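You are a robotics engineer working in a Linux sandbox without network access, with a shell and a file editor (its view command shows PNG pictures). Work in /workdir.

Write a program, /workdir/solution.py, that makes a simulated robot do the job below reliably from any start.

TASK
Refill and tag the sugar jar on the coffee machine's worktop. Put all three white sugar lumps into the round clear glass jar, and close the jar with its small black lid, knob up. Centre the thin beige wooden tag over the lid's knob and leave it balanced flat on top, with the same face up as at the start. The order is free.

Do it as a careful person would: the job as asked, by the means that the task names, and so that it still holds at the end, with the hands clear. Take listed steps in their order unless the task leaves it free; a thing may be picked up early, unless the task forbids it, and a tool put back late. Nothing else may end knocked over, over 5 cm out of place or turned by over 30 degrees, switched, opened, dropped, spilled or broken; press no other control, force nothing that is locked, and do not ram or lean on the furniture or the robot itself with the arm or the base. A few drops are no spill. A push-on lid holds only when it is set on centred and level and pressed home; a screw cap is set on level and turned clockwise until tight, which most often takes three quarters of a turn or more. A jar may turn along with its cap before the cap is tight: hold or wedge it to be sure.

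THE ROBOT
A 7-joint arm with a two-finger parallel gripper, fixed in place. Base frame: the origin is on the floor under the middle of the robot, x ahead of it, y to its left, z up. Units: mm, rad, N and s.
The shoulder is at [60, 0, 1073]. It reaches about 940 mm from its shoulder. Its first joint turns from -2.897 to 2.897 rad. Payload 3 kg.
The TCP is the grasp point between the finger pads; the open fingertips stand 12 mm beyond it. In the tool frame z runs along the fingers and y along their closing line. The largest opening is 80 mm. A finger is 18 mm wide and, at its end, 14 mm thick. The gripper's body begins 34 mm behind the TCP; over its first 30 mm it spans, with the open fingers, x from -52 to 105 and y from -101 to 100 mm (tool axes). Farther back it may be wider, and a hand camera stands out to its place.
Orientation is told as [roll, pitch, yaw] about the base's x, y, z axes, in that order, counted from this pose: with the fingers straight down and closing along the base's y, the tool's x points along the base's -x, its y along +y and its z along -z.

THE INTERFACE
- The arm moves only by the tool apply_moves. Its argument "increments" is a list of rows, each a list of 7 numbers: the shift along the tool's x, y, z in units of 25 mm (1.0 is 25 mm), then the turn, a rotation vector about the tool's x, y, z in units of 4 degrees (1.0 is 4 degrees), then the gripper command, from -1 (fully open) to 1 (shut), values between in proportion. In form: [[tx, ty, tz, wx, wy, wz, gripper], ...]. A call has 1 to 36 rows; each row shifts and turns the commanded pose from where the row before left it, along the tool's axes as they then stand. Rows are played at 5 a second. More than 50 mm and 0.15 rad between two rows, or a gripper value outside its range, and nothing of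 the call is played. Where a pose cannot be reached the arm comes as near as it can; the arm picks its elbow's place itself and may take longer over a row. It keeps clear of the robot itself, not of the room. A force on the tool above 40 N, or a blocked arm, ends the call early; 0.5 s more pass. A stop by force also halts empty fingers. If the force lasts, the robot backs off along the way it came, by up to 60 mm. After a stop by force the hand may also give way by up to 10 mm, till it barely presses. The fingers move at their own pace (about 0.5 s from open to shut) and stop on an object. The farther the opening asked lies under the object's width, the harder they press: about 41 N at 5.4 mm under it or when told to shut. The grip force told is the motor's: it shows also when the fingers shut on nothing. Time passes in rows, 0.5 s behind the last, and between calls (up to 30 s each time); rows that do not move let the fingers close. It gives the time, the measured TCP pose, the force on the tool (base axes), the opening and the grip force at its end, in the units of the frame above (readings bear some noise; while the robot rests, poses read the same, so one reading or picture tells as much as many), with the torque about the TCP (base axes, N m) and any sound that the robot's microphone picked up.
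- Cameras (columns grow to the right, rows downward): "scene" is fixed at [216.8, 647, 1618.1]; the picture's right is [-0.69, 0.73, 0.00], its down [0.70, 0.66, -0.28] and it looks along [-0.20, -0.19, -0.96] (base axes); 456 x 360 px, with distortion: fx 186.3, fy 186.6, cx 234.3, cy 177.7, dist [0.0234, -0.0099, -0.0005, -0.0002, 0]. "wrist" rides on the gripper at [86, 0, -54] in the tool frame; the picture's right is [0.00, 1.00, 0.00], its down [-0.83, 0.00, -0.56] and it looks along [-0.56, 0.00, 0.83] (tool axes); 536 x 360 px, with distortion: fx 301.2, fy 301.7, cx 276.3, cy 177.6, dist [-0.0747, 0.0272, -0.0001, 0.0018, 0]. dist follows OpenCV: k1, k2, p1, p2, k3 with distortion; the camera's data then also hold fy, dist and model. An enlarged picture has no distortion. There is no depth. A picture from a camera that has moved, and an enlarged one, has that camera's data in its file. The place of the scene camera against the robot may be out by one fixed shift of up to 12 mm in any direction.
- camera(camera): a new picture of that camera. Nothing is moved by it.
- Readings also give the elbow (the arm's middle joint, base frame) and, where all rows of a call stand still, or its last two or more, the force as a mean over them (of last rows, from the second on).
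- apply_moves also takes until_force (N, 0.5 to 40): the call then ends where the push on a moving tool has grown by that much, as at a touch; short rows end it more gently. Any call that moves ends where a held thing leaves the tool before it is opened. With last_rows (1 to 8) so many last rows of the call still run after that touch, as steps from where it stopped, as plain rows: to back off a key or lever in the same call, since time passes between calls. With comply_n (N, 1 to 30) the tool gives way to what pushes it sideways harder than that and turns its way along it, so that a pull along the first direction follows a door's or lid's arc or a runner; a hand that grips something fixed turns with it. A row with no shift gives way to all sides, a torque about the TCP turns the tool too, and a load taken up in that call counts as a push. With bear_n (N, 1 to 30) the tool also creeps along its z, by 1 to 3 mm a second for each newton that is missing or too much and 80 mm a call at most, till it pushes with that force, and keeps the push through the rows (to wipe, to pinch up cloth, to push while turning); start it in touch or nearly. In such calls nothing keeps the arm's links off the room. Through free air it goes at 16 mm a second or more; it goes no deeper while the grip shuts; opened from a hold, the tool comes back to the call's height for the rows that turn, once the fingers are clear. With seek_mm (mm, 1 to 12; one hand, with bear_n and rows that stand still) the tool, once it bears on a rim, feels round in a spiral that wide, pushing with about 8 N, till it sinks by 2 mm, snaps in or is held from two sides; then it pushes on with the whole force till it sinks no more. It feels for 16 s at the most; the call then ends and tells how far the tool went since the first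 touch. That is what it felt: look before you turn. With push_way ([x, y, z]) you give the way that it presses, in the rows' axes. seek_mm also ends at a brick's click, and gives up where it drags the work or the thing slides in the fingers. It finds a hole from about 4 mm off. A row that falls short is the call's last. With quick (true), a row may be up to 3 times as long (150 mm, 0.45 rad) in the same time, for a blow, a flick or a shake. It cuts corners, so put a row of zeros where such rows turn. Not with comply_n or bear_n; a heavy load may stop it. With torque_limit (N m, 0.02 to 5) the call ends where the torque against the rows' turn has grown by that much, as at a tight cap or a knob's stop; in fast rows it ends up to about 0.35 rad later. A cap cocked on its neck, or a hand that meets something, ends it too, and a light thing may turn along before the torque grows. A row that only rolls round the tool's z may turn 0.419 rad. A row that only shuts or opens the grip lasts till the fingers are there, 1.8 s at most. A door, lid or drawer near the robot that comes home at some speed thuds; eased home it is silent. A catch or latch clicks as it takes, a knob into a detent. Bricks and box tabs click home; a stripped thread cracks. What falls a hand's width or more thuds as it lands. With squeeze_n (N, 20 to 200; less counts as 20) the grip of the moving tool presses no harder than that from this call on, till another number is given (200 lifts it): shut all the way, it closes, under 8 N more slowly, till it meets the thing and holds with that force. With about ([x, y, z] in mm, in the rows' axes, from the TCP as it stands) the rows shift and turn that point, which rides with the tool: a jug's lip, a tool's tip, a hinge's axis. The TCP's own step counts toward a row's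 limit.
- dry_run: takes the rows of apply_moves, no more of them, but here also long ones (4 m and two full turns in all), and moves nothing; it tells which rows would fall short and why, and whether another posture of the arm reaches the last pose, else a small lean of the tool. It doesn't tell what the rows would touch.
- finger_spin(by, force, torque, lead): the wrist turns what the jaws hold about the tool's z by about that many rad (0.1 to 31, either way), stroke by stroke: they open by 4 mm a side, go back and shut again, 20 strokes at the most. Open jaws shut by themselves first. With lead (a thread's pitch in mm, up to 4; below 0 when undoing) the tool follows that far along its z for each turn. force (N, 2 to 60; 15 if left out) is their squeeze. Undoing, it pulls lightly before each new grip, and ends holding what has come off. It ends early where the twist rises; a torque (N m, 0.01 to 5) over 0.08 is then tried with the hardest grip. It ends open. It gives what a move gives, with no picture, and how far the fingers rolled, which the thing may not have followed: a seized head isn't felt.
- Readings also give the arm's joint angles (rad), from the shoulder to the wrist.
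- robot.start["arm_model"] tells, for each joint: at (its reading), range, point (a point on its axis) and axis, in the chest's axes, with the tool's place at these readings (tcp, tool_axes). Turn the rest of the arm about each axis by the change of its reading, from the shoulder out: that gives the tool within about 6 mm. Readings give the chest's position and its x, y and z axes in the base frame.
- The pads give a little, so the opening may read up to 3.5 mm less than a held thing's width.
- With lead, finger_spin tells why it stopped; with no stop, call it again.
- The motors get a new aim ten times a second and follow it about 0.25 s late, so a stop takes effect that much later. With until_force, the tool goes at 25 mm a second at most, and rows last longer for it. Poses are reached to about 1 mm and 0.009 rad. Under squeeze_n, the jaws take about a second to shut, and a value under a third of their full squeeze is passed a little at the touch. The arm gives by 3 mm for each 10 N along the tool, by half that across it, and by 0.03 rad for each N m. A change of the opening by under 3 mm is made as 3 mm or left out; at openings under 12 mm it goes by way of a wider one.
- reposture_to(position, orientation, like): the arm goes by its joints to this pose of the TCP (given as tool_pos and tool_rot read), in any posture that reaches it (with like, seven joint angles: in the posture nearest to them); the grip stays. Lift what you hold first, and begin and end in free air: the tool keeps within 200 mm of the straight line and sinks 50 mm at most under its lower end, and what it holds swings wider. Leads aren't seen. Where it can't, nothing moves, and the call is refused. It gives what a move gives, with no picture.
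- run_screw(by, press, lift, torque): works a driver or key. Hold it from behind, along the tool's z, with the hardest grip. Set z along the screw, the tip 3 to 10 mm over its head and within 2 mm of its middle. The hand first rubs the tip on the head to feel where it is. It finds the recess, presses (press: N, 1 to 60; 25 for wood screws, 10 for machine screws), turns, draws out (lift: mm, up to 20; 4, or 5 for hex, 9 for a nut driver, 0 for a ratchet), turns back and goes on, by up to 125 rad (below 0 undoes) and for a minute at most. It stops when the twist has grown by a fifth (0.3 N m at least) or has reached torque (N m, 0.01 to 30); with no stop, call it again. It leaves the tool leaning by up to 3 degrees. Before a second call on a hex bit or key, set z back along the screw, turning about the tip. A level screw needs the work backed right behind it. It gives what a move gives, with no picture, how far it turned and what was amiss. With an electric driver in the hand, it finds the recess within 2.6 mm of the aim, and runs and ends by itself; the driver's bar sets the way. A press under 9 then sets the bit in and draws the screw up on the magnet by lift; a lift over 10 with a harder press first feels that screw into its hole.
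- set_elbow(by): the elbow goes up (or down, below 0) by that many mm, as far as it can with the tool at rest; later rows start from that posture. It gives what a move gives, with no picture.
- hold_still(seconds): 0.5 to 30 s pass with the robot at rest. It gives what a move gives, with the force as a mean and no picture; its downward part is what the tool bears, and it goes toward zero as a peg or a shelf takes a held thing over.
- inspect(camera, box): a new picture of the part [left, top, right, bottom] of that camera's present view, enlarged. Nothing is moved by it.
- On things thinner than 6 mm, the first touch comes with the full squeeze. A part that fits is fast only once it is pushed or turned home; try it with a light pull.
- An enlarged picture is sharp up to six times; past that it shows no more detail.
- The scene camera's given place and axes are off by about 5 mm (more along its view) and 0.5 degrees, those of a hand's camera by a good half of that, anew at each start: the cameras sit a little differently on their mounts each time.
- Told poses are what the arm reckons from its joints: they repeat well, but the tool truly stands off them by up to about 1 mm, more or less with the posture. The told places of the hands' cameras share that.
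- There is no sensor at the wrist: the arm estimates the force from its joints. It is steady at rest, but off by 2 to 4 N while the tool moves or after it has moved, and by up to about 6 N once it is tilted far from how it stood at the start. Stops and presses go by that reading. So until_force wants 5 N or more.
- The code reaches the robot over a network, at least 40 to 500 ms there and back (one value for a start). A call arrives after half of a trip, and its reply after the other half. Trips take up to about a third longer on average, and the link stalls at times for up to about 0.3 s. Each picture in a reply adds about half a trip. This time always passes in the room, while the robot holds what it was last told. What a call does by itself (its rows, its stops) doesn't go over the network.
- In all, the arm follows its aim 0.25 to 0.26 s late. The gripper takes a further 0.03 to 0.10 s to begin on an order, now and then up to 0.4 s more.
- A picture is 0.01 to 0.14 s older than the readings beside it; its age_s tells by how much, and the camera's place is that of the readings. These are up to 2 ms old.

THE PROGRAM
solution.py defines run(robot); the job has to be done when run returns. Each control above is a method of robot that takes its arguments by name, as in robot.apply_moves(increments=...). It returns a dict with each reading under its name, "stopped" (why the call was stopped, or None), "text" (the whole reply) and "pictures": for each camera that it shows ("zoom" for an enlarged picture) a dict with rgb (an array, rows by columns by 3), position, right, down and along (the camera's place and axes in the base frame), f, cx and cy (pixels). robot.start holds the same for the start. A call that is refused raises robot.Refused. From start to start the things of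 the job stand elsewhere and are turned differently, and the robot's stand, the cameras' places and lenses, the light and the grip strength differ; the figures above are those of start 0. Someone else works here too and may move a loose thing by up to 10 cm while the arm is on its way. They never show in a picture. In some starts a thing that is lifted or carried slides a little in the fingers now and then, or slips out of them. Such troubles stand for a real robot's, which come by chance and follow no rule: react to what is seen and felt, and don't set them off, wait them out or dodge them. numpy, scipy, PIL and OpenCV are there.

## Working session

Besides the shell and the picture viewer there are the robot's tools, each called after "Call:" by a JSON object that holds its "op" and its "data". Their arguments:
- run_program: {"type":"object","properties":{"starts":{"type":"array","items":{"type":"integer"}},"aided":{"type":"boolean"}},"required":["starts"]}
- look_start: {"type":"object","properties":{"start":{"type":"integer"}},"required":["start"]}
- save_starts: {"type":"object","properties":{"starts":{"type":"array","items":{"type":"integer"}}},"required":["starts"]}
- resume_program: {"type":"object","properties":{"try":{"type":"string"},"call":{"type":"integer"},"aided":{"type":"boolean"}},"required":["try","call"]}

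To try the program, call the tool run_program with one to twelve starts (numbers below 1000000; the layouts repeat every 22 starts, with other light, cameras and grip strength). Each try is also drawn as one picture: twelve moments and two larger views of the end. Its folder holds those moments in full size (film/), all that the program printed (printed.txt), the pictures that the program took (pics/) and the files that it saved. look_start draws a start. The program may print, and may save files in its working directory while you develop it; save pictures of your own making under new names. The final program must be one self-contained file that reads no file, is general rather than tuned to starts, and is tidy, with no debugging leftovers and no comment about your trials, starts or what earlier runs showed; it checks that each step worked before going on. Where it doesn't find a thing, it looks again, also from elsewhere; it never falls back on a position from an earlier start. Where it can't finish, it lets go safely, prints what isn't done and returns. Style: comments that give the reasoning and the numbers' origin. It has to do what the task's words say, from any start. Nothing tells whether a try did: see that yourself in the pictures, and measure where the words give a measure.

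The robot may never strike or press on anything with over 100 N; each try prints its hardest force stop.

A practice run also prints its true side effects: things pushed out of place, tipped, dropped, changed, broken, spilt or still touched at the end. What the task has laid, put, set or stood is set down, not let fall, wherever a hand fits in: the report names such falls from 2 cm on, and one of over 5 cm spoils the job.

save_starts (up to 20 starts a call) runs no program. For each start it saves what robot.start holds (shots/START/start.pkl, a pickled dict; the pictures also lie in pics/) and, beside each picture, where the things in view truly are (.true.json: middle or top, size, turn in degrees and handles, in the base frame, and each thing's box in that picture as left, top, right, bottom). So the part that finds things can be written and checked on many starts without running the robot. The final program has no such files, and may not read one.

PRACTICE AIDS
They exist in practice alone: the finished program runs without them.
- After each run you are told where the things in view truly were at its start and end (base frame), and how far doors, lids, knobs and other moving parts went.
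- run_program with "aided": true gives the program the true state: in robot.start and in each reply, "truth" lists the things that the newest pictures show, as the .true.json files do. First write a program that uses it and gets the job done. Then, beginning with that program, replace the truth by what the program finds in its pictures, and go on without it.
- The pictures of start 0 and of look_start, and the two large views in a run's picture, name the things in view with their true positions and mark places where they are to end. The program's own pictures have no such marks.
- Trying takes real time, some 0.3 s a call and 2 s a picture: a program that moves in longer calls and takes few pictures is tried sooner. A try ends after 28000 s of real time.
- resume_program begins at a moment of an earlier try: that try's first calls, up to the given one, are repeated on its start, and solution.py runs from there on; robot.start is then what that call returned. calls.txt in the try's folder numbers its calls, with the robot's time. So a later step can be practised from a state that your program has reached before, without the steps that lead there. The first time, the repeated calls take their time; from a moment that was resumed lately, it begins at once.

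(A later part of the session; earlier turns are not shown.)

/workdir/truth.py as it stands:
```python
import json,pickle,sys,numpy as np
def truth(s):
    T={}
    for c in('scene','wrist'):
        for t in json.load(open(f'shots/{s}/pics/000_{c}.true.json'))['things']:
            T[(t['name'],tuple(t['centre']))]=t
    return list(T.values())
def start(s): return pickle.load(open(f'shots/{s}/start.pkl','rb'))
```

Call:
{"op": "run_program", "data": {"starts": [100,101,102,103,104,105,106,107,108,109,110,111]}}

```text
start 100: the program ran to its end; ended at 479 s after 217 calls; force stops 0; side effects: none; picture: runs/032_start100/film.png
truly, at the start (base frame, mm): sugar lump middle [351.0, 623.0, 921.0], turned -31.0 degrees; sugar lump jar middle [212.0, 578.0, 962.0], turned -58.0 degrees; sugar lump middle [426.0, 335.0, 921.0], turned -37.0 degrees; sugar lump middle [409.0, 647.0, 921.0], turned -13.0 degrees; sugar jar lid middle [643.0, 347.0, 941.0], turned -45.0 degrees; wooden jar tag middle [546.0, 417.0, 917.0], turned -174.0 degrees
truly, at the end (base frame, mm): sugar lump middle [211.0, 579.0, 927.0], turned 48.0 degrees; sugar lump jar middle [213.0, 578.0, 962.0], turned -60.0 degrees; sugar lump middle [233.0, 575.0, 927.0], turned -89.0 degrees; sugar lump middle [201.0, 562.0, 927.0], turned -54.0 degrees; sugar jar lid middle [213.0, 579.0, 1022.0], turned -45.0 degrees; wooden jar tag middle [213.0, 578.0, 1042.0], turned -135.0 degrees; brew button middle [453.0, 553.0, 1114.0], slid to -0.0 (shut 0.0, open 3.0); brewer pod lid middle [510.0, 581.0, 1190.0], turned to -0.0 degrees (shut 0.0, open 85.0); brewer cup size dial middle [585.0, 546.0, 1119.0], turned to 0.0 degrees (shut 0.0, open 90.0); pod coffee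 brewer middle [573.0, 644.0, 1043.0], turned -45.0 degrees
truly, parts that move: brew button slides from 0 (shut) to 3 (open) mm: -0 at the start, -0 to -0 on the way, -0 at the end; brewer pod lid turns from 0 (shut) to 85 (open) degrees: -0 at the start, -0 to -0 on the way, -0 at the end; brewer cup size dial turns from 0 (shut) to 90 (open) degrees: 0 at the start, 0 to 0 on the way, 0 at the end; coffee corner cupboard right door turns from 0 (shut) to 100 (open) degrees: 0 at the start, 0 to 0 on the way, 0 at the end; range front left knob turns from 0 (shut) to 270 (open) degrees: 0 at the start, 0 to 0 on the way, 0 at the end; range back left knob turns from 0 (shut) to 270 (open) degrees: 0 at the start, 0 to 0 on the way, 0 at the end

start 101: the program ran to its end; ended at 436 s after 233 calls; force stops 0; side effects: none; picture: runs/032_start101/film.png
truly, at the start (base frame, mm): sugar lump middle [356.0, 769.0, 921.0], turned 123.0 degrees; sugar lump jar middle [260.0, 618.0, 962.0], turned 110.0 degrees; sugar lump middle [424.0, 462.0, 921.0], turned -131.0 degrees; sugar lump middle [608.0, 512.0, 921.0], turned -148.0 degrees; sugar jar lid middle [608.0, 382.0, 941.0], turned -45.0 degrees; wooden jar tag middle [427.0, 345.0, 917.0], turned 117.0 degrees
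truly, at the end (base frame, mm): sugar lump middle [254.0, 631.0, 927.0], turned 75.0 degrees; sugar lump jar middle [261.0, 618.0, 962.0], turned 111.0 degrees; sugar lump middle [259.0, 596.0, 927.0], turned 27.0 degrees; sugar lump middle [238.0, 620.0, 927.0], turned -70.0 degrees; sugar jar lid middle [261.0, 618.0, 1022.0], turned -43.0 degrees; wooden jar tag middle [262.0, 619.0, 1042.0], turned 45.0 degrees; brew button middle [418.0, 588.0, 1114.0], slid to -0.0 (shut 0.0, open 3.0); brewer pod lid middle [475.0, 616.0, 1190.0], turned to -0.0 degrees (shut 0.0, open 85.0); brewer cup size dial middle [550.0, 581.0, 1119.0], turned to 0.0 degrees (shut 0.0, open 90.0); pod coffee brewer middle [537.0, 679.0, 1043.0], turned -45.0 degrees
truly, parts that move: brew button slides from 0 (shut) to 3 (open) mm: -0 at the start, -0 to -0 on the way, -0 at the end; brewer pod lid turns from 0 (shut) to 85 (open) degrees: -0 at the start, -0 to -0 on the way, -0 at the end; brewer cup size dial turns from 0 (shut) to 90 (open) degrees: 0 at the start, 0 to 0 on the way, 0 at the end; range front left knob turns from 0 (shut) to 270 (open) degrees: 0 at the start, 0 to 0 on the way, 0 at the end; range back left knob turns from 0 (shut) to 270 (open) degrees: 0 at the start, 0 to 0 on the way, 0 at the end; coffee corner cupboard right door turns from 0 (shut) to 100 (open) degrees: 0 at the start, 0 to 0 on the way, 0 at the end

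start 102: the program ran to its end; ended at 438 s after 213 calls; force stops 0; side effects: none; picture: runs/032_start102/film.png
truly, at the start (base frame, mm): sugar lump middle [183.0, 541.0, 921.0], turned 99.0 degrees; sugar lump jar middle [131.0, 616.0, 962.0], turned 21.0 degrees; sugar lump middle [247.0, 430.0, 921.0], turned 173.0 degrees; sugar jar lid middle [573.0, 347.0, 941.0], turned -45.0 degrees; wooden jar tag middle [421.0, 374.0, 917.0], turned 164.0 degrees; brewer pod lid middle [439.0, 581.0, 1190.0], turned to -0.0 degrees (shut 0.0, open 85.0)
truly, at the end (base frame, mm): sugar lump middle [147.0, 624.0, 929.0], turned -160.0 degrees; sugar lump jar middle [131.0, 616.0, 962.0], turned 21.0 degrees; sugar lump middle [131.0, 616.0, 927.0], turned 135.0 degrees; sugar lump middle [128.0, 612.0, 939.0], turned -177.0 degrees; sugar jar lid middle [131.0, 617.0, 1022.0], turned -44.0 degrees; wooden jar tag middle [131.0, 615.0, 1042.0], turned 45.0 degrees; brew button middle [383.0, 553.0, 1114.0], slid to -0.0 (shut 0.0, open 3.0); brewer pod lid middle [439.0, 581.0, 1190.0], turned to -0.0 degrees (shut 0.0, open 85.0); brewer cup size dial middle [514.0, 546.0, 1119.0], turned to 0.0 degrees (shut 0.0, open 90.0); pod coffee brewer middle [502.0, 644.0, 1043.0], turned -45.0 degrees
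truly, parts that move: brewer pod lid turns from 0 (shut) to 85 (open) degrees: -0 at the start, -0 to -0 on the way, -0 at the end; brewer cup size dial turns from 0 (shut) to 90 (open) degrees: 0 at the start, 0 to 0 on the way, 0 at the end; brew button slides from 0 (shut) to 3 (open) mm: -0 at the start, -0 to -0 on the way, -0 at the end; coffee corner cupboard left door turns from 0 (shut) to 100 (open) degrees: 0 at the start, 0 to 0 on the way, 0 at the end; coffee corner cupboard right door turns from 0 (shut) to 100 (open) degrees: 0 at the start, 0 to 0 on the way, 0 at the end; range front left knob turns from 0 (shut) to 270 (open) degrees: 0 at the start, 0 to 0 on the way, 0 at the end; range back left knob turns from 0 (shut) to 270 (open) degrees: 0 at the start, 0 to 0 on the way, 0 at the end

start 103: the program ran to its end; ended at 414 s after 218 calls; force stops 0; side effects: none; picture: runs/032_start103/film.png
truly, at the start (base frame, mm): sugar lump middle [427.0, 597.0, 921.0], turned 139.0 degrees; sugar lump jar middle [374.0, 695.0, 962.0], turned 105.0 degrees; sugar lump middle [586.0, 421.0, 921.0], turned -175.0 degrees; sugar lump middle [591.0, 298.0, 921.0], turned -73.0 degrees; sugar jar lid middle [679.0, 382.0, 941.0], turned -45.0 degrees; wooden jar tag middle [502.0, 378.0, 917.0], turned -139.0 degrees
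truly, at the end (base frame, mm): sugar lump middle [387.0, 679.0, 927.0], turned -56.0 degrees; sugar lump jar middle [374.0, 695.0, 962.0], turned 105.0 degrees; sugar lump middle [372.0, 696.0, 927.0], turned -161.0 degrees; sugar lump middle [362.0, 713.0, 927.0], turned -87.0 degrees; sugar jar lid middle [374.0, 696.0, 1022.0], turned -90.0 degrees; wooden jar tag middle [373.0, 696.0, 1042.0], turned 0.0 degrees; brew button middle [489.0, 588.0, 1114.0], slid to -0.0 (shut 0.0, open 3.0); brewer pod lid middle [546.0, 616.0, 1190.0], turned to -0.0 degrees (shut 0.0, open 85.0); brewer cup size dial middle [621.0, 581.0, 1119.0], turned to 0.0 degrees (shut 0.0, open 90.0); pod coffee brewer middle [608.0, 679.0, 1043.0], turned -45.0 degrees
truly, parts that move: brewer pod lid turns from 0 (shut) to 85 (open) degrees: -0 at the start, -0 to -0 on the way, -0 at the end; brewer cup size dial turns from 0 (shut) to 90 (open) degrees: 0 at the start, 0 to 0 on the way, 0 at the end; brew button slides from 0 (shut) to 3 (open) mm: -0 at the start, -0 to -0 on the way, -0 at the end; coffee corner cupboard right door turns from 0 (shut) to 100 (open) degrees: 0 at the start, 0 to 0 on the way, 0 at the end; range back left knob turns from 0 (shut) to 270 (open) degrees: 0 at the start, 0 to 0 on the way, 0 at the end

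start 104: the program ran to its end; ended at 425 s after 221 calls; force stops 0; side effects: none; picture: runs/032_start104/film.png
truly, at the start (base frame, mm): sugar lump middle [344.0, 475.0, 921.0], turned -86.0 degrees; sugar lump jar middle [334.0, 664.0, 962.0], turned -12.0 degrees; sugar lump middle [519.0, 307.0, 921.0], turned -45.0 degrees; sugar lump middle [639.0, 240.0, 921.0], turned -168.0 degrees; sugar jar lid middle [714.0, 346.0, 941.0], turned -45.0 degrees; wooden jar tag middle [578.0, 285.0, 917.0], turned -145.0 degrees; brew button middle [524.0, 552.0, 1114.0], slid to -0.0 (shut 0.0, open 3.0)
truly, at the end (base frame, mm): sugar lump middle [359.0, 668.0, 927.0], turned -167.0 degrees; sugar lump jar middle [335.0, 664.0, 962.0], turned -12.0 degrees; sugar lump middle [318.0, 651.0, 929.0], turned -120.0 degrees; sugar lump middle [334.0, 663.0, 927.0], turned -135.0 degrees; sugar jar lid middle [335.0, 665.0, 1022.0], turned -45.0 degrees; wooden jar tag middle [334.0, 664.0, 1042.0], turned 45.0 degrees; brew button middle [524.0, 552.0, 1114.0], slid to -0.0 (shut 0.0, open 3.0); brewer pod lid middle [581.0, 581.0, 1190.0], turned to -0.0 degrees (shut 0.0, open 85.0); brewer cup size dial middle [656.0, 546.0, 1119.0], turned to 0.0 degrees (shut 0.0, open 90.0); pod coffee brewer middle [643.0, 643.0, 1043.0], turned -45.0 degrees
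truly, parts that move: brew button slides from 0 (shut) to 3 (open) mm: -0 at the start, -0 to -0 on the way, -0 at the end; brewer pod lid turns from 0 (shut) to 85 (open) degrees: -0 at the start, -0 to -0 on the way, -0 at the end; brewer cup size dial turns from 0 (shut) to 90 (open) degrees: 0 at the start, 0 to 0 on the way, 0 at the end; coffee corner cupboard left door turns from 0 (shut) to 100 (open) degrees: 0 at the start, 0 to 0 on the way, 0 at the end; coffee corner cupboard right door turns from 0 (shut) to 100 (open) degrees: 0 at the start, 0 to 0 on the way, 0 at the end; range front left knob turns from 0 (shut) to 270 (open) degrees: 0 at the start, 0 to 0 on the way, 0 at the end; range back left knob turns from 0 (shut) to 270 (open) degrees: 0 at the start, 0 to 0 on the way, 0 at the end

start 105: the program ran to its end; ended at 408 s after 215 calls; force stops 0; side effects: none; picture: runs/032_start105/film.png
truly, at the start (base frame, mm): sugar lump middle [400.0, 455.0, 921.0], turned -47.0 degrees; sugar lump jar middle [219.0, 619.0, 962.0], turned 64.0 degrees; sugar lump middle [380.0, 689.0, 921.0], turned 156.0 degrees; sugar lump middle [445.0, 323.0, 921.0], turned -151.0 degrees; sugar jar lid middle [643.0, 346.0, 941.0], turned -45.0 degrees; wooden jar tag middle [546.0, 407.0, 917.0], turned -144.0 degrees; brew button middle [453.0, 552.0, 1114.0], slid to -0.0 (shut 0.0, open 3.0); brewer pod lid middle [510.0, 581.0, 1190.0], turned to -0.0 degrees (shut 0.0, open 85.0)
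truly, at the end (base frame, mm): sugar lump middle [208.0, 634.0, 929.0], turned -111.0 degrees; sugar lump jar middle [219.0, 620.0, 962.0], turned 63.0 degrees; sugar lump middle [216.0, 617.0, 927.0], turned -159.0 degrees; sugar lump middle [234.0, 601.0, 927.0], turned -161.0 degrees; sugar jar lid middle [218.0, 619.0, 1022.0], turned -45.0 degrees; wooden jar tag middle [218.0, 618.0, 1042.0], turned -135.0 degrees; brew button middle [453.0, 552.0, 1114.0], slid to -0.0 (shut 0.0, open 3.0); brewer pod lid middle [510.0, 581.0, 1190.0], turned to -0.0 degrees (shut 0.0, open 85.0); brewer cup size dial middle [585.0, 546.0, 1119.0], turned to 0.0 degrees (shut 0.0, open 90.0); pod coffee brewer middle [573.0, 643.0, 1043.0], turned -45.0 degrees
truly, parts that move: brew button slides from 0 (shut) to 3 (open) mm: -0 at the start, -0 to -0 on the way, -0 at the end; brewer pod lid turns from 0 (shut) to 85 (open) degrees: -0 at the start, -0 to -0 on the way, -0 at the end; brewer cup size dial turns from 0 (shut) to 90 (open) degrees: 0 at the start, 0 to 0 on the way, 0 at the end; coffee corner cupboard right door turns from 0 (shut) to 100 (open) degrees: 0 at the start, 0 to 0 on the way, 0 at the end; range front left knob turns from 0 (shut) to 270 (open) degrees: 0 at the start, 0 to 0 on the way, 0 at the end; range back left knob turns from 0 (shut) to 270 (open) degrees: 0 at the start, 0 to 0 on the way, 0 at the end

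start 106: the program ran to its end; ended at 482 s after 240 calls; force stops 0; side effects: none; picture: runs/032_start106/film.png
truly, at the start (base frame, mm): sugar lump middle [441.0, 327.0, 921.0], turned 104.0 degrees; sugar lump jar middle [267.0, 611.0, 962.0], turned 98.0 degrees; sugar lump middle [313.0, 469.0, 921.0], turned 36.0 degrees; sugar lump middle [409.0, 344.0, 921.0], turned 119.0 degrees; sugar jar lid middle [643.0, 346.0, 941.0], turned -45.0 degrees; wooden jar tag middle [417.0, 430.0, 917.0], turned -48.0 degrees; brew button middle [453.0, 552.0, 1114.0], slid to -0.0 (shut 0.0, open 3.0); brewer pod lid middle [510.0, 581.0, 1190.0], turned to -0.0 degrees (shut 0.0, open 85.0); brewer cup size dial middle [585.0, 546.0, 1119.0], turned to 0.0 degrees (shut 0.0, open 90.0); pod coffee brewer middle [573.0, 643.0, 1043.0], turned -45.0 degrees
truly, at the end (base frame, mm): sugar lump middle [274.0, 613.0, 927.0], turned 110.0 degrees; sugar lump jar middle [268.0, 611.0, 962.0], turned 96.0 degrees; sugar lump middle [261.0, 594.0, 929.0], turned 66.0 degrees; sugar lump middle [267.0, 634.0, 927.0], turned -78.0 degrees; sugar jar lid middle [268.0, 611.0, 1022.0], turned -45.0 degrees; wooden jar tag middle [268.0, 610.0, 1042.0], turned -135.0 degrees; brew button middle [453.0, 552.0, 1114.0], slid to -0.0 (shut 0.0, open 3.0); brewer pod lid middle [510.0, 581.0, 1190.0], turned to -0.0 degrees (shut 0.0, open 85.0); brewer cup size dial middle [585.0, 546.0, 1119.0], turned to 0.0 degrees (shut 0.0, open 90.0); pod coffee brewer middle [573.0, 643.0, 1043.0], turned -45.0 degrees
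truly, parts that move: brew button slides from 0 (shut) to 3 (open) mm: -0 at the start, -0 to -0 on the way, -0 at the end; brewer pod lid turns from 0 (shut) to 85 (open) degrees: -0 at the start, -0 to -0 on the way, -0 at the end; brewer cup size dial turns from 0 (shut) to 90 (open) degrees: 0 at the start, 0 to 0 on the way, 0 at the end; coffee corner cupboard left door turns from 0 (shut) to 100 (open) degrees: 0 at the start, 0 to 0 on the way, 0 at the end; coffee corner cupboard right door turns from 0 (shut) to 100 (open) degrees: 0 at the start, 0 to 0 on the way, 0 at the end

start 107: the program ran to its end; ended at 431 s after 228 calls; force stops 0; side effects: none; picture: runs/032_start107/film.png
truly, at the start (base frame, mm): sugar lump middle [389.0, 421.0, 921.0], turned -136.0 degrees; sugar lump jar middle [322.0, 708.0, 962.0], turned -93.0 degrees; sugar lump middle [396.0, 496.0, 921.0], turned -33.0 degrees; sugar lump middle [298.0, 482.0, 921.0], turned -50.0 degrees; sugar jar lid middle [643.0, 346.0, 941.0], turned -45.0 degrees; wooden jar tag middle [485.0, 389.0, 917.0], turned -7.0 degrees
truly, at the end (base frame, mm): sugar lump jar middle [322.0, 707.0, 962.0], turned -91.0 degrees; sugar jar lid middle [322.0, 708.0, 1022.0], turned -50.0 degrees; wooden jar tag middle [321.0, 707.0, 1042.0], turned -135.0 degrees; brew button middle [453.0, 552.0, 1114.0], slid to -0.0 (shut 0.0, open 3.0); pod coffee brewer middle [573.0, 643.0, 1043.0], turned -45.0 degrees; brewer pod lid middle [510.0, 581.0, 1190.0], turned to -0.0 degrees (shut 0.0, open 85.0); brewer water tank middle [642.0, 713.0, 1033.0], turned -45.0 degrees; pod coffee brewer cord middle [627.0, 903.0, 951.0]
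truly, parts that move: brew button slides from 0 (shut) to 3 (open) mm: -0 at the start, -0 to -0 on the way, -0 at the end; brewer pod lid turns from 0 (shut) to 85 (open) degrees: -0 at the start, -0 to -0 on the way, -0 at the end; brewer cup size dial turns from 0 (shut) to 90 (open) degrees: 0 at the start, 0 to 0 on the way, 0 at the end; coffee corner cupboard left door turns from 0 (shut) to 100 (open) degrees: 0 at the start, 0 to 0 on the way, 0 at the end

start 108: the program ran to its end; ended at 446 s after 215 calls; force stops 0; side effects: none; picture: runs/032_start108/film.png
truly, at the start (base frame, mm): sugar lump middle [321.0, 588.0, 921.0], turned -28.0 degrees; sugar lump jar middle [194.0, 588.0, 962.0], turned -149.0 degrees; sugar lump middle [374.0, 514.0, 921.0], turned -132.0 degrees; sugar lump middle [285.0, 468.0, 921.0], turned 91.0 degrees; sugar jar lid middle [608.0, 382.0, 941.0], turned -45.0 degrees; wooden jar tag middle [450.0, 318.0, 917.0], turned 163.0 degrees; brew button middle [418.0, 588.0, 1114.0], slid to -0.0 (shut 0.0, open 3.0); brewer pod lid middle [475.0, 617.0, 1190.0], turned to -0.0 degrees (shut 0.0, open 85.0)
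truly, at the end (base frame, mm): sugar lump middle [186.0, 591.0, 929.0], turned 77.0 degrees; sugar lump jar middle [194.0, 588.0, 962.0], turned -150.0 degrees; sugar lump middle [188.0, 569.0, 929.0], turned 77.0 degrees; sugar lump middle [207.0, 586.0, 929.0], turned 166.0 degrees; sugar jar lid middle [194.0, 588.0, 1022.0], turned -42.0 degrees; wooden jar tag middle [194.0, 588.0, 1042.0], turned 45.0 degrees; brew button middle [418.0, 588.0, 1114.0], slid to -0.0 (shut 0.0, open 3.0); brewer pod lid middle [475.0, 617.0, 1190.0], turned to -0.0 degrees (shut 0.0, open 85.0); brewer cup size dial middle [550.0, 582.0, 1119.0], turned to 0.0 degrees (shut 0.0, open 90.0); pod coffee brewer middle [537.0, 679.0, 1043.0], turned -45.0 degrees
truly, parts that move: brew button slides from 0 (shut) to 3 (open) mm: -0 at the start, -0 to -0 on the way, -0 at the end; brewer pod lid turns from 0 (shut) to 85 (open) degrees: -0 at the start, -0 to -0 on the way, -0 at the end; brewer cup size dial turns from 0 (shut) to 90 (open) degrees: 0 at the start, 0 to 0 on the way, 0 at the end; coffee corner cupboard left door turns from 0 (shut) to 100 (open) degrees: 0 at the start, 0 to 0 on the way, 0 at the end

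start 109: the program ran to its end; ended at 496 s after 264 calls; force stops 0; side effects: none; picture: runs/032_start109/film.png
truly, at the start (base frame, mm): sugar lump middle [412.0, 286.0, 921.0], turned -131.0 degrees; sugar lump jar middle [301.0, 628.0, 962.0], turned -3.0 degrees; sugar lump middle [134.0, 552.0, 921.0], turned -169.0 degrees; sugar lump middle [563.0, 474.0, 921.0], turned -171.0 degrees; sugar jar lid middle [608.0, 311.0, 941.0], turned -45.0 degrees; wooden jar tag middle [513.0, 379.0, 917.0], turned -154.0 degrees; brew button middle [418.0, 517.0, 1114.0], slid to -0.0 (shut 0.0, open 3.0); cork coaster middle [608.0, 311.0, 919.0], turned -45.0 degrees
truly, at the end (base frame, mm): sugar lump middle [287.0, 650.0, 929.0], turned 21.0 degrees; sugar lump jar middle [301.0, 628.0, 962.0], turned -3.0 degrees; sugar lump middle [296.0, 625.0, 927.0], turned -151.0 degrees; sugar jar lid middle [302.0, 628.0, 1022.0], turned -68.0 degrees; wooden jar tag middle [302.0, 628.0, 1042.0], turned 68.0 degrees; pod coffee brewer middle [537.0, 608.0, 1043.0], turned -45.0 degrees; brewer pod lid middle [475.0, 546.0, 1190.0], turned to -0.0 degrees (shut 0.0, open 85.0); brewer water tank middle [607.0, 677.0, 1033.0], turned -45.0 degrees; pod coffee brewer cord middle [591.0, 868.0, 951.0]
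truly, parts that move: brew button slides from 0 (shut) to 3 (open) mm: -0 at the start, -0 to -0 on the way, -0 at the end; brewer pod lid turns from 0 (shut) to 85 (open) degrees: -0 at the start, -0 to -0 on the way, -0 at the end; brewer cup size dial turns from 0 (shut) to 90 (open) degrees: 0 at the start, 0 to 0 on the way, 0 at the end; range front left knob turns from 0 (shut) to 270 (open) degrees: 0 at the start, 0 to 0 on the way, 0 at the end; coffee corner cupboard right door turns from 0 (shut) to 100 (open) degrees: 0 at the start, 0 to 0 on the way, 0 at the end; range back left knob turns from 0 (shut) to 270 (open) degrees: 0 at the start, 0 to 0 on the way, 0 at the end
Setback: the arm stopped in row 11: the held thing left the tool; the commanded pose is now the measured one.

start 110: the program ran to its end; ended at 457 s after 248 calls; force stops 0; side effects: none; picture: runs/032_start110/film.png
truly, at the start (base frame, mm): sugar lump middle [228.0, 568.0, 921.0], turned 118.0 degrees; sugar lump jar middle [274.0, 669.0, 962.0], turned -162.0 degrees; sugar lump middle [496.0, 404.0, 921.0], turned -25.0 degrees; sugar lump middle [536.0, 177.0, 921.0], turned -48.0 degrees; sugar jar lid middle [608.0, 311.0, 941.0], turned -45.0 degrees; wooden jar tag middle [456.0, 330.0, 917.0], turned -105.0 degrees; brewer pod lid middle [475.0, 546.0, 1190.0], turned to -0.0 degrees (shut 0.0, open 85.0); brewer cup size dial middle [550.0, 511.0, 1119.0], turned to 0.0 degrees (shut 0.0, open 90.0); pod coffee brewer middle [537.0, 608.0, 1043.0], turned -45.0 degrees; cork coaster middle [608.0, 311.0, 919.0], turned -45.0 degrees; brewer water tank middle [607.0, 677.0, 1033.0], turned -45.0 degrees
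truly, at the end (base frame, mm): sugar lump middle [273.0, 667.0, 927.0], turned 135.0 degrees; sugar lump jar middle [274.0, 669.0, 962.0], turned -162.0 degrees; sugar lump middle [272.0, 667.0, 939.0], turned -45.0 degrees; sugar lump middle [268.0, 668.0, 953.0], turned -58.0 degrees; sugar jar lid middle [275.0, 669.0, 1022.0], turned -45.0 degrees; wooden jar tag middle [274.0, 668.0, 1042.0], turned -135.0 degrees; brew button middle [418.0, 517.0, 1114.0], slid to -0.0 (shut 0.0, open 3.0); brewer pod lid middle [475.0, 546.0, 1190.0], turned to -0.0 degrees (shut 0.0, open 85.0); brewer cup size dial middle [550.0, 511.0, 1119.0], turned to 0.0 degrees (shut 0.0, open 90.0); pod coffee brewer middle [537.0, 608.0, 1043.0], turned -45.0 degrees
truly, parts that move: brewer pod lid turns from 0 (shut) to 85 (open) degrees: -0 at the start, -0 to -0 on the way, -0 at the end; brewer cup size dial turns from 0 (shut) to 90 (open) degrees: 0 at the start, 0 to 0 on the way, 0 at the end; brew button slides from 0 (shut) to 3 (open) mm: -0 at the start, -0 to -0 on the way, -0 at the end; coffee corner cupboard right door turns from 0 (shut) to 100 (open) degrees: 0 at the start, 0 to 0 on the way, 0 at the end
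Setback: the arm stopped in row 14: the held thing left the tool; the commanded pose is now the measured one.

start 111: the program ran to its end; ended at 437 s after 240 calls; force stops 0; side effects: none; picture: runs/032_start111/film.png
truly, at the start (base frame, mm): sugar lump middle [172.0, 700.0, 921.0], turned -77.0 degrees; sugar lump jar middle [204.0, 599.0, 962.0], turned -176.0 degrees; sugar lump middle [298.0, 659.0, 921.0], turned 64.0 degrees; sugar lump middle [321.0, 451.0, 921.0], turned -120.0 degrees; sugar jar lid middle [573.0, 347.0, 941.0], turned -45.0 degrees; wooden jar tag middle [408.0, 405.0, 917.0], turned 86.0 degrees; brew button middle [383.0, 553.0, 1114.0], slid to -0.0 (shut 0.0, open 3.0); brewer pod lid middle [439.0, 581.0, 1190.0], turned to -0.0 degrees (shut 0.0, open 85.0)
truly, at the end (base frame, mm): sugar lump middle [185.0, 609.0, 929.0], turned 26.0 degrees; sugar lump jar middle [204.0, 599.0, 962.0], turned -178.0 degrees; sugar lump middle [212.0, 610.0, 927.0], turned -178.0 degrees; sugar lump middle [194.0, 578.0, 929.0], turned 26.0 degrees; sugar jar lid middle [205.0, 599.0, 1022.0], turned -44.0 degrees; wooden jar tag middle [205.0, 599.0, 1042.0], turned 45.0 degrees; brew button middle [383.0, 553.0, 1114.0], slid to -0.0 (shut 0.0, open 3.0); brewer pod lid middle [439.0, 581.0, 1190.0], turned to -0.0 degrees (shut 0.0, open 85.0); brewer cup size dial middle [514.0, 546.0, 1119.0], turned to 0.0 degrees (shut 0.0, open 90.0); pod coffee brewer middle [502.0, 644.0, 1043.0], turned -45.0 degrees
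truly, parts that move: brew button slides from 0 (shut) to 3 (open) mm: -0 at the start, -0 to -0 on the way, -0 at the end; brewer pod lid turns from 0 (shut) to 85 (open) degrees: -0 at the start, -0 to -0 on the way, -0 at the end; brewer cup size dial turns from 0 (shut) to 90 (open) degrees: 0 at the start, 0 to 0 on the way, 0 at the end; range front left knob turns from 0 (shut) to 270 (open) degrees: 0 at the start, 0 to 0 on the way, 0 at the end; range back left knob turns from 0 (shut) to 270 (open) degrees: 0 at the start, 0 to 0 on the way, 0 at the end; coffee corner cupboard right door turns from 0 (shut) to 100 (open) degrees: 0 at the start, 0 to 0 on the way, 0 at the end
```

View /workdir/runs/032_start107/film.png

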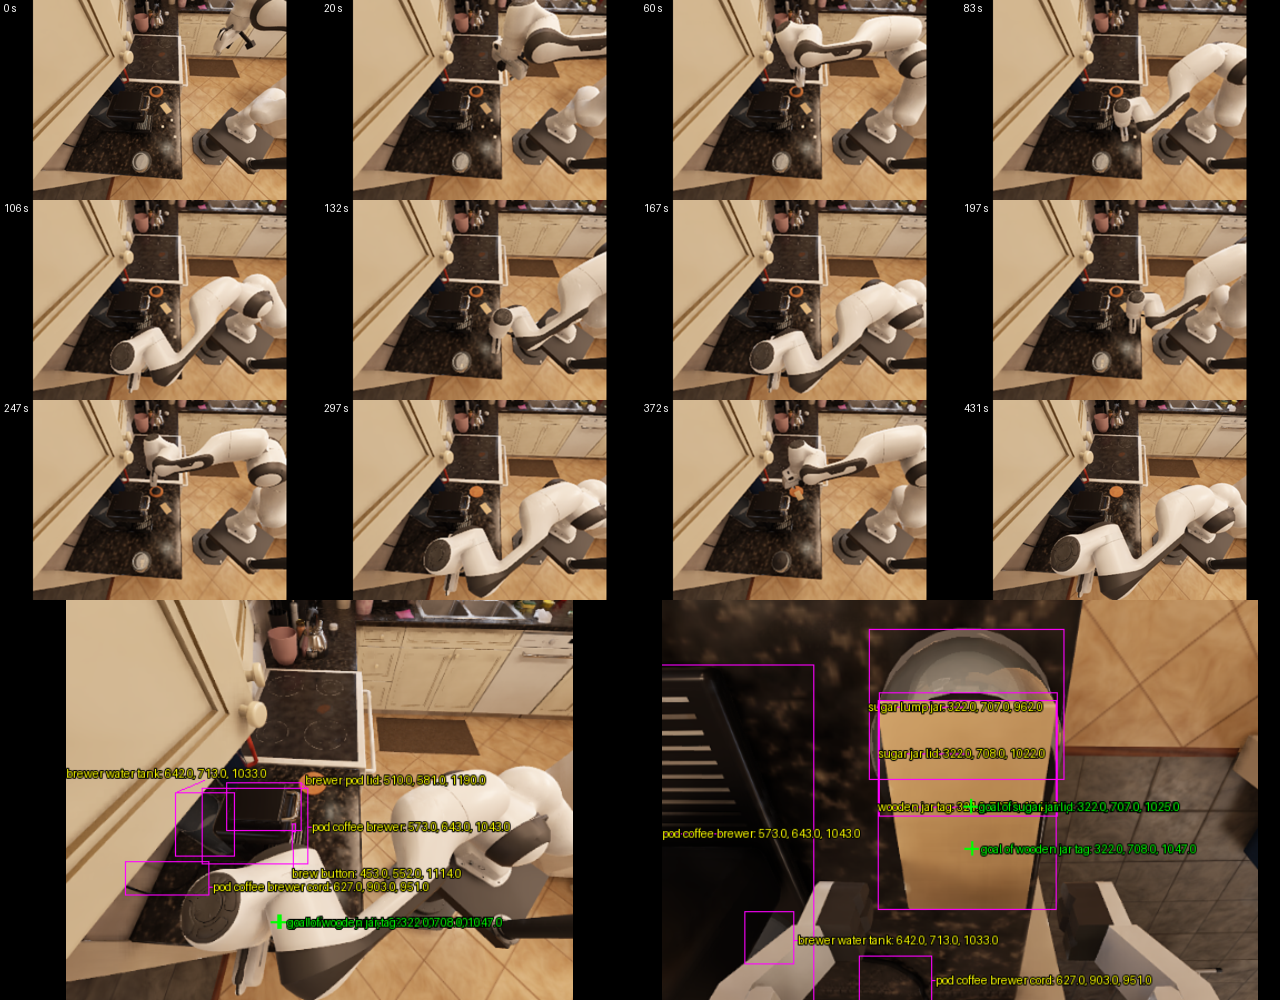

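View /workdir/runs/032_start109/film.png

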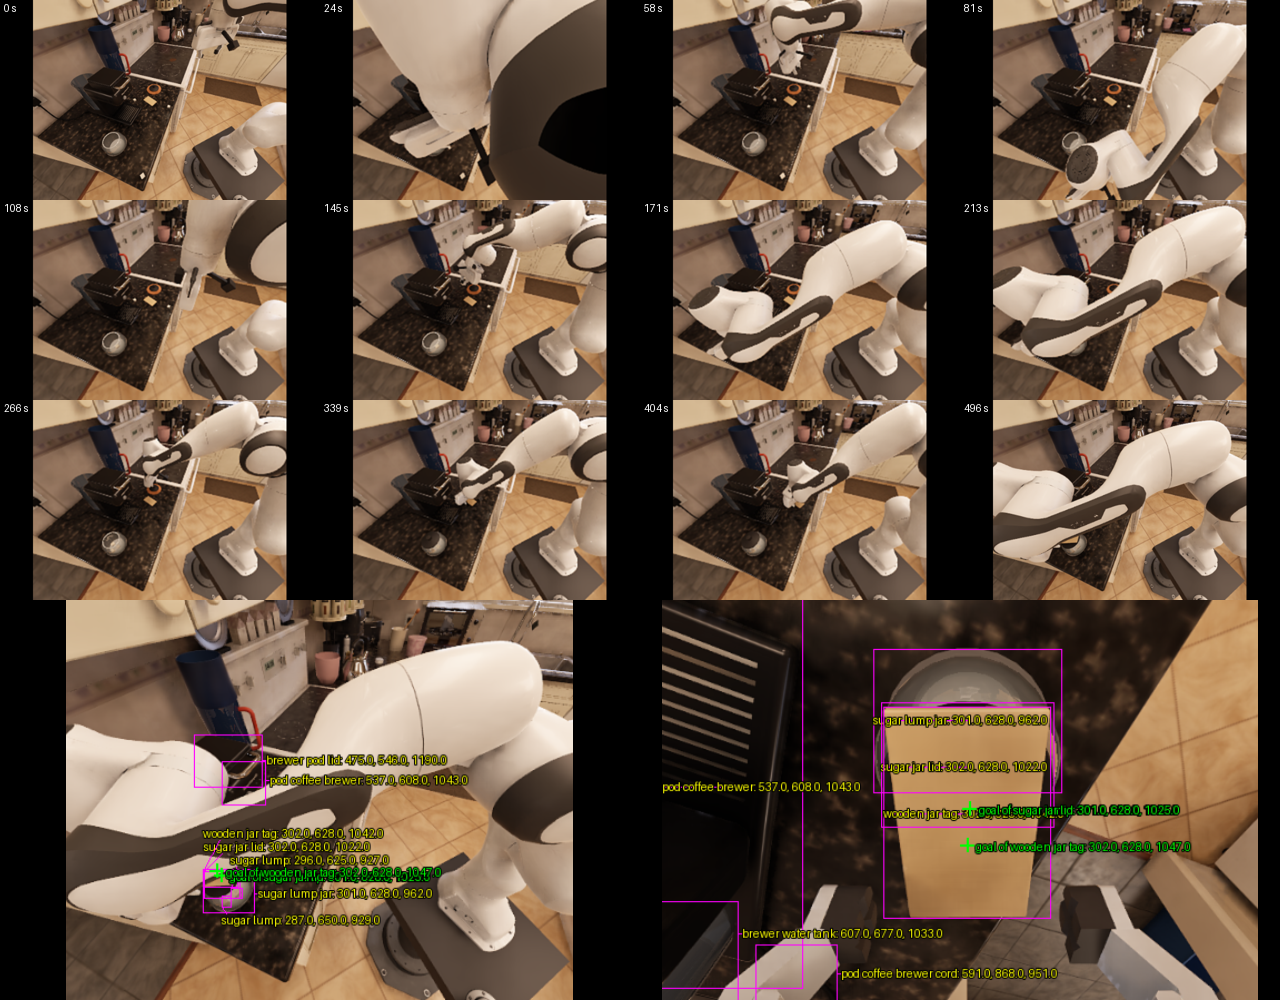

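```bash
cd /workdir; ls runs/032_start107 runs/032_start107/pics | head -80; grep -n -i "left the tool\|thud\|sound" runs/032_start109/calls.txt runs/032_start110/calls.txt | head
```

```text
runs/032_start107:
calls.txt
film
film.png
pics
printed.txt
solution.py

runs/032_start107/pics:
000_scene.json
000_scene.png
000_wrist.json
000_wrist.png
003_wrist.json
003_wrist.png
006_zoom.json
006_zoom.png
009_wrist.json
009_wrist.png
013_wrist.json
013_wrist.png
016_wrist.json
016_wrist.png
020_wrist.json
020_wrist.png
025_wrist.json
025_wrist.png
029_wrist.json
029_wrist.png
032_wrist.json
032_wrist.png
037_wrist.json
037_wrist.png
044_wrist.json
044_wrist.png
058_wrist.json
058_wrist.png
065_wrist.json
065_wrist.png
074_wrist.json
074_wrist.png
080_wrist.json
080_wrist.png
087_wrist.json
087_wrist.png
099_wrist.json
099_wrist.png
106_wrist.json
106_wrist.png
116_wrist.json
116_wrist.png
123_wrist.json
123_wrist.png
135_wrist.json
135_wrist.png
139_wrist.json
139_wrist.png
147_wrist.json
147_wrist.png
151_wrist.json
151_wrist.png
154_wrist.json
154_wrist.png
159_wrist.json
159_wrist.png
165_wrist.json
165_wrist.png
176_wrist.json
176_wrist.png
182_wrist.json
182_wrist.png
189_wrist.json
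189_wrist.png
193_wrist.json
193_wrist.png
204_wrist.json
204_wrist.png
219_wrist.json
219_wrist.png
232_wrist.json
```

```bash
cd /workdir && tail -8 runs/032_start107/calls.txt | cut -c1-260; echo; tail -8 runs/032_start109/calls.txt | cut -c1-260; for r in runs/032_*; do echo $r $(tail -4 $r/calls.txt | cut -c1-60 | tr '\n' '|'); done; ls runs/032_start109/pics | grep png | tr '\n' ' '; cat dev/lib.py | head -60
```

```text
221 419.3 s hold_still
222 419.4 s camera
223 424.6 s apply_moves
224 426.2 s apply_moves
225 427.9 s apply_moves
226 429.4 s apply_moves
227 430.6 s hold_still
228 430.7 s camera

257 485.2 s hold_still
258 485.3 s camera
259 490.2 s apply_moves
260 491.8 s apply_moves
261 493.5 s apply_moves
262 494.9 s apply_moves
263 496.0 s hold_still
264 496.2 s camera
runs/032_start100 214 473.1 s camera|215 477.0 s apply_moves|216 478.5 s hold_still|217 478.9 s camera|
runs/032_start101 230 431.0 s camera|231 434.4 s apply_moves|232 435.6 s hold_still|233 435.8 s camera|
runs/032_start102 210 431.9 s camera|211 435.8 s apply_moves|212 437.1 s hold_still|213 437.4 s camera|
runs/032_start103 215 408.5 s camera|216 412.2 s apply_moves|217 413.4 s hold_still|218 413.5 s camera|
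runs/032_start104 218 419.2 s camera|219 423.1 s apply_moves|220 424.3 s hold_still|221 424.5 s camera|
runs/032_start105 212 402.4 s camera|213 406.0 s apply_moves|214 407.1 s hold_still|215 407.3 s camera|
runs/032_start106 237 477.0 s camera|238 480.5 s apply_moves|239 481.8 s hold_still|240 482.0 s camera|
runs/032_start107 225 427.9 s apply_moves|226 429.4 s apply_moves|227 430.6 s hold_still|228 430.7 s camera|
runs/032_start108 212 440.2 s camera|213 443.6 s apply_moves|214 445.1 s hold_still|215 445.4 s camera|
runs/032_start109 261 493.5 s apply_moves|262 494.9 s apply_moves|263 496.0 s hold_still|264 496.2 s camera|
runs/032_start110 245 450.9 s camera|246 455.6 s apply_moves|247 456.6 s hold_still|248 456.6 s camera|
runs/032_start111 237 432.1 s camera|238 435.4 s apply_moves|239 436.7 s hold_still|240 436.7 s camera|
000_scene.png 000_wrist.png 003_wrist.png 006_zoom.png 009_wrist.png 013_wrist.png 016_wrist.png 020_wrist.png 025_wrist.png 028_wrist.png 032_wrist.png 038_wrist.png 045_wrist.png 058_wrist.png 063_wrist.png 072_wrist.png 078_wrist.png 085_wrist.png 099_wrist.png 104_wrist.png 114_wrist.png 121_wrist.png 133_wrist.png 139_wrist.png 147_wrist.png 150_wrist.png 154_wrist.png 159_wrist.png 165_wrist.png 178_wrist.png 184_wrist.png 191_wrist.png 195_wrist.png 206_wrist.png 224_wrist.png 227_wrist.png 230_wrist.png 236_wrist.png 242_wrist.png 257_wrist.png 269_wrist.png 275_wrist.png 292_wrist.png 298_wrist.png 304_wrist.png import sys,time,pickle,glob; sys.path.insert(0,'dev'); sys.path.insert(0,'.')
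from truth import *
exec(''.join(open(f).read() for f in sorted(glob.glob('src/*.py'))))
np.set_printoptions(precision=2,suppress=True,linewidth=200)
KIND={'sugar lump':'lump','sugar lump jar':'jar','wooden jar tag':'tag','sugar jar lid':'lid'}
def tthings(T):
    T=T['things'] if isinstance(T,dict) else T
    return [Thing(KIND[t['name']],[*t['centre'][:2],t['foot_top_z'][0]],turn(UP*np.radians(t['yaw']))) for t in T if t['name'] in KIND]
def world(s):
    T=[]
    for k in (s%22,s%22+22):
        try:
            for n in tthings(truth(k)):
                if not any(o.kind==n.kind and o.apart(n)<4 for o in T): T.append(n)
        except FileNotFoundError: pass
    lid=[t for t in T if t.kind=='lid'][0]
    room=Room(np.r_[lid.foot[:2],915]+lid.axes@[-260,0,0],lid.yaw)
    return room,T+[Thing('coaster',[*lid.foot[:2],915])]
def load(run):
    L=pickle.load(open(f'runs/{run}/log.pkl','rb')); return L
def mkview(l,mount=None): return View(l['pic'],pose_of(l['rd']),l['rd']['gripper_width'],l['mount'] if mount is None else mount)
def lroom(l): return Room(*l['room'])
def mkview(l,mount=None): return View(l['pic'],pose_of(l['rd']),l['rd']['gripper_width'],mount)
def recal(L):
    S=[l for l in L if 'find_room' in l['tag'] and 'look_round' in l['tag']]
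    V=[mkview(l) for l in S]; room=lroom(L[-1]); room.origin[2]=915
    m,room.origin[2]=calibrate(V,room); room,_=find_grille(V,room,90,np.arange(-.03,.03,.003),.5); return m,room,V
def nearest(l,t):
    c=[x for x in tthings(l['truth']) if x.kind==t.kind]; return min(c,key=lambda x:x.apart(t)) if c else None
```

```bash
cd /workdir && python3 - <<'E'
import cv2,numpy as np
def sheet(run,ks):
    return np.hstack([cv2.imread(f'runs/{run}/pics/{k}_wrist.png') for k in ks])
a=sheet('032_start107',['135','176','182']); b=sheet('032_start109',['139','178','184'])
cv2.imwrite('/tmp/o.png',np.vstack([a,b]))
E
cat runs/032_start107/pics/$(ls runs/032_start107/pics | tail -2 | head -1) | head -c 900; sed -n 1,80p dev/sim.py
```

```text
{"position": [272.2, 656.2, 1125.3], "right": [-0.71, 0.7041, -0.0048], "down": [0.5802, 0.589, 0.5626], "along": [0.399, 0.3966, -0.8267], "f": 301.2, "cx": 276.3, "cy": 177.6, "fy": 301.7, "dist": [-0.0747, 0.0272, -0.0001, 0.0018, 0], "model": "radial", "age_s": 0.052}# kinematic dry run of the whole job with true places instead of pictures
exec(open('dev/lib.py').read())
class R: pass
def dry(s,move=None,verbose=False):
    room,T=world(s); r=R(); r.start=start(s); j=Job(r); j.room=room; arm=j.arm; log=[]
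    j.home=[t for t in T if t.kind=='jar'][0].foot.copy()
    if move: move(room,T)
    W=list(T); j.things=list(T)
    def jump(corners):
        tr=j.chain.follow(arm.joints,path([arm.pose,*corners],20,.15))
        if tr is None: raise Trouble('SIM joints')
        p=corners[-1]
        arm.reading=dict(arm.reading,**{'joint angles':tr[-1],'tool_pos':p[:3],'tool_rot':[-p[5],p[4],wrap(p[3])]})
    arm.sweep=lambda c,mm=0: jump(c); arm.rest=lambda: None; j.look=lambda: None
    def feel(p,force=7,mm=2):
        if force in (10,6): p=shifted(p,UP*8)
        if force==7 and j.held and j.held.kind!='lump': p=backed(p,10) if sys._getframe(1).f_code.co_name=='lay' else p
        if force==7 and not j.held and arm.opening>50 and arm.opening<75 and sys._getframe(1).f_code.co_name=='take': p=shifted(p,UP*4)
        if force==15 and mm==3:
            log.append(f'PUSH {room.local(j.the("jar").foot)[:2].round()}')
        jump([arm.near(p)]); return force in (10,6)
    arm.feel=feel; arm.touch=lambda p,force=7: touch(p,force); j.hides_jar=lambda v: False
    def touch(p,force):
        who=sys._getframe(2).f_code.co_name
        jump([arm.near(shifted(p,UP*8) if who=='set_on_jar' else backed(p,10) if who=='lay' else shifted(p,UP*4))]); return True
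    def grip(o,**k):
        arm.asked=o; arm.reading=dict(arm.reading,gripper_width=o if o else {30:15,80:15,36:17,62:47,72:47,56:47}[round(arm.opening)])
    arm.grip=grip
    j.past_load=lambda v: v; j.take_stock=lambda v: None; j.confirm=lambda t,v: (setattr(t,'score',1),t)[1]; j.mind_jar=lambda v: None; j.measure_jar=lambda v: True; j.check_jar=lambda v: None; j.measure_held=lambda v: None
    ap=j.approach
    def approach(pl):
        w=ap(pl); p=w.poses[-1]; sl=len(w.poses)>3 and w.opening!=75
        log.append(f"{'>' if j.held else {30:'L',80:'RAKE',36:'lid',62:'tag',75:'push',72:'TAG',56:'deep'}[w.opening]}{'/'*int(sl)}{np.degrees([wrap(p[3]-room.facing),p[4],p[5]]).round().astype(int).tolist()}".replace(' ','').replace(',0]',']')); return w
    def reposture(like):
        q=j.chain.follow(np.array(like),[arm.pose]); log.append('RE' if q else 'REFAIL')
        if q: arm.reading=dict(arm.reading,**{'joint angles':q[0]})
    arm.reposture=reposture
    j.approach=approach
    pd=j.put_down
    def put_down():
        h=j.held; g=arm.grip; log.append('draw')
        def gr(o,**k): g(o)
        arm.grip=gr
        try: pd()
        finally: arm.grip=g
    j.put_down=put_down
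    t0=time.time(); n=len(j.look_round(LOOKOUTS)); ok=True
    try: j.fill_jar(); j.put_jar_back(); j.close_jar(); getattr(move,'late',lambda *a:0)(room,j); j.place_tag(); log.append('end h %.0f'%room.local(arm.pose[:3])[2])
    except Trouble as e: log.append('FAIL '+str(e)); ok=False
    if verbose or not ok: print(s,n,' '.join(log),f'{time.time()-t0:.0f}s',flush=True)
    return ok,j
if __name__=='__main__':
    for s in [int(x) for x in sys.argv[1:]] or range(22): dry(s,verbose=True)
```

View /tmp/o.png

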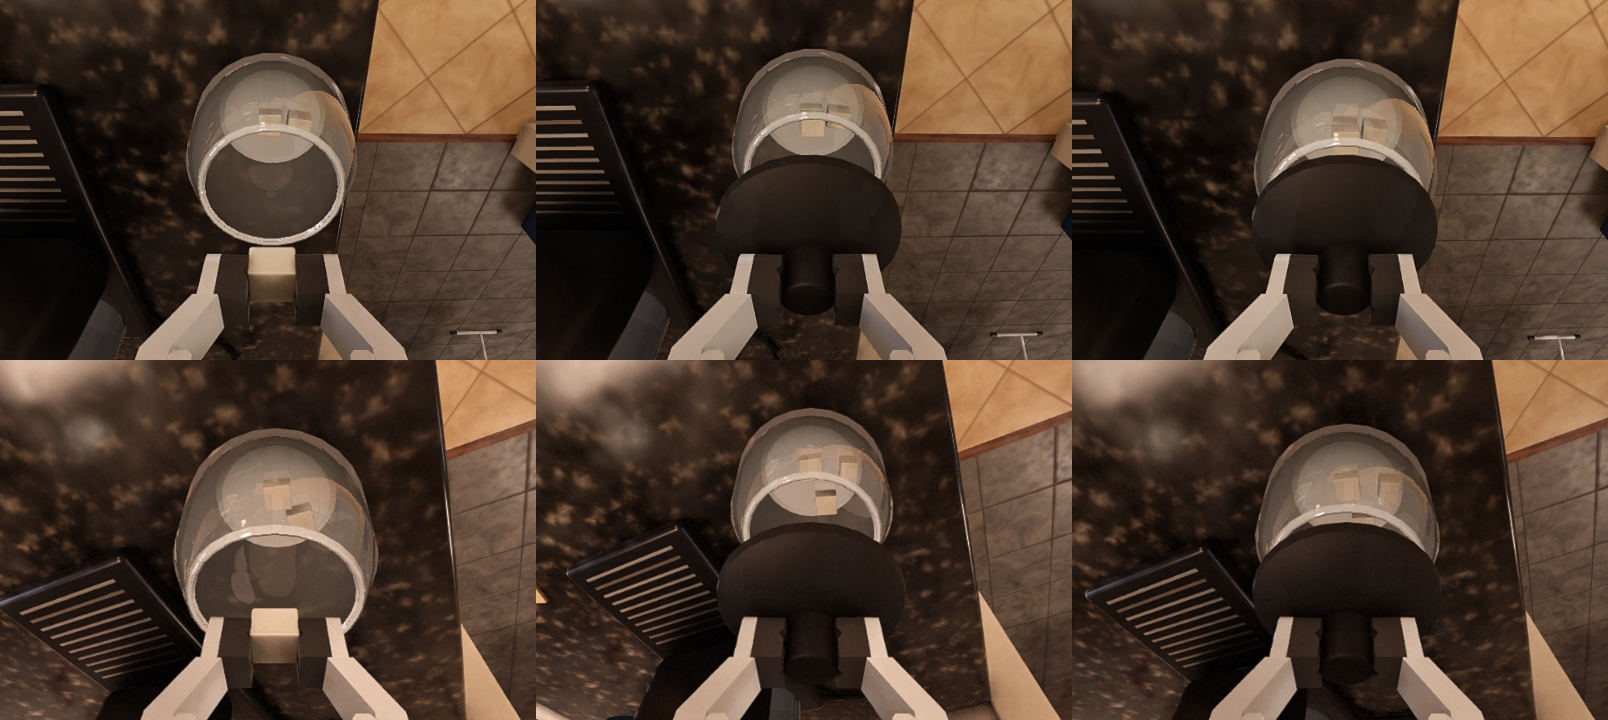

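```bash
cd /workdir && python3 - <<'E'
import cv2,numpy as np
o=[cv2.resize(cv2.imread(f'runs/032_start107/pics/{k}_wrist.png')[70:190,200:350],None,fx=4,fy=4,interpolation=cv2.INTER_CUBIC) for k in ('135','139','176')]
cv2.imwrite('/tmp/o.png',np.hstack(o))
E
sed -i 's/shifted(p,UP\*8) if who==.set_on_jar./shifted(p,UP*10) if who=="set_on_jar"/' dev/sim.py
(python3 dev/sim.py 0 1 2 3 4 5 6 7 8 9 10 > /tmp/s1.txt & python3 dev/sim.py 11 12 13 14 15 16 17 18 19 20 21 > /tmp/s2.txt; wait); cat /tmp/s1.txt /tmp/s2.txt | awk '{print $1, $(NF-4), $(NF-3), $(NF-2), $(NF-1), $NF}'
```

```text
0 >[0,0] end h 365 4s
1 >[0,0] end h 365 4s
2 >[0,0] end h 365 4s
3 >[0,0] end h 365 3s
4 >[0,0] end h 365 4s
5 >[0,0] end h 365 3s
6 >[0,0] end h 365 16s
7 >[0,0] end h 365 3s
8 >[-68,-9] end h 157 5s
9 >[-135,9] end h 365 6s
10 >[0,0] end h 365 3s
11 >[0,0] end h 365 2s
12 >[0,0] end h 365 2s
13 >[0,0] end h 365 3s
14 >[0,0] end h 365 2s
15 >[-45,0] end h 365 3s
16 >[0,0] end h 365 3s
17 >[0,0] end h 365 2s
18 >[0,0] end h 365 2s
19 >[0,0] end h 365 3s
20 >[0,0] end h 365 2s
21 >[22,0] end h 365 5s
```

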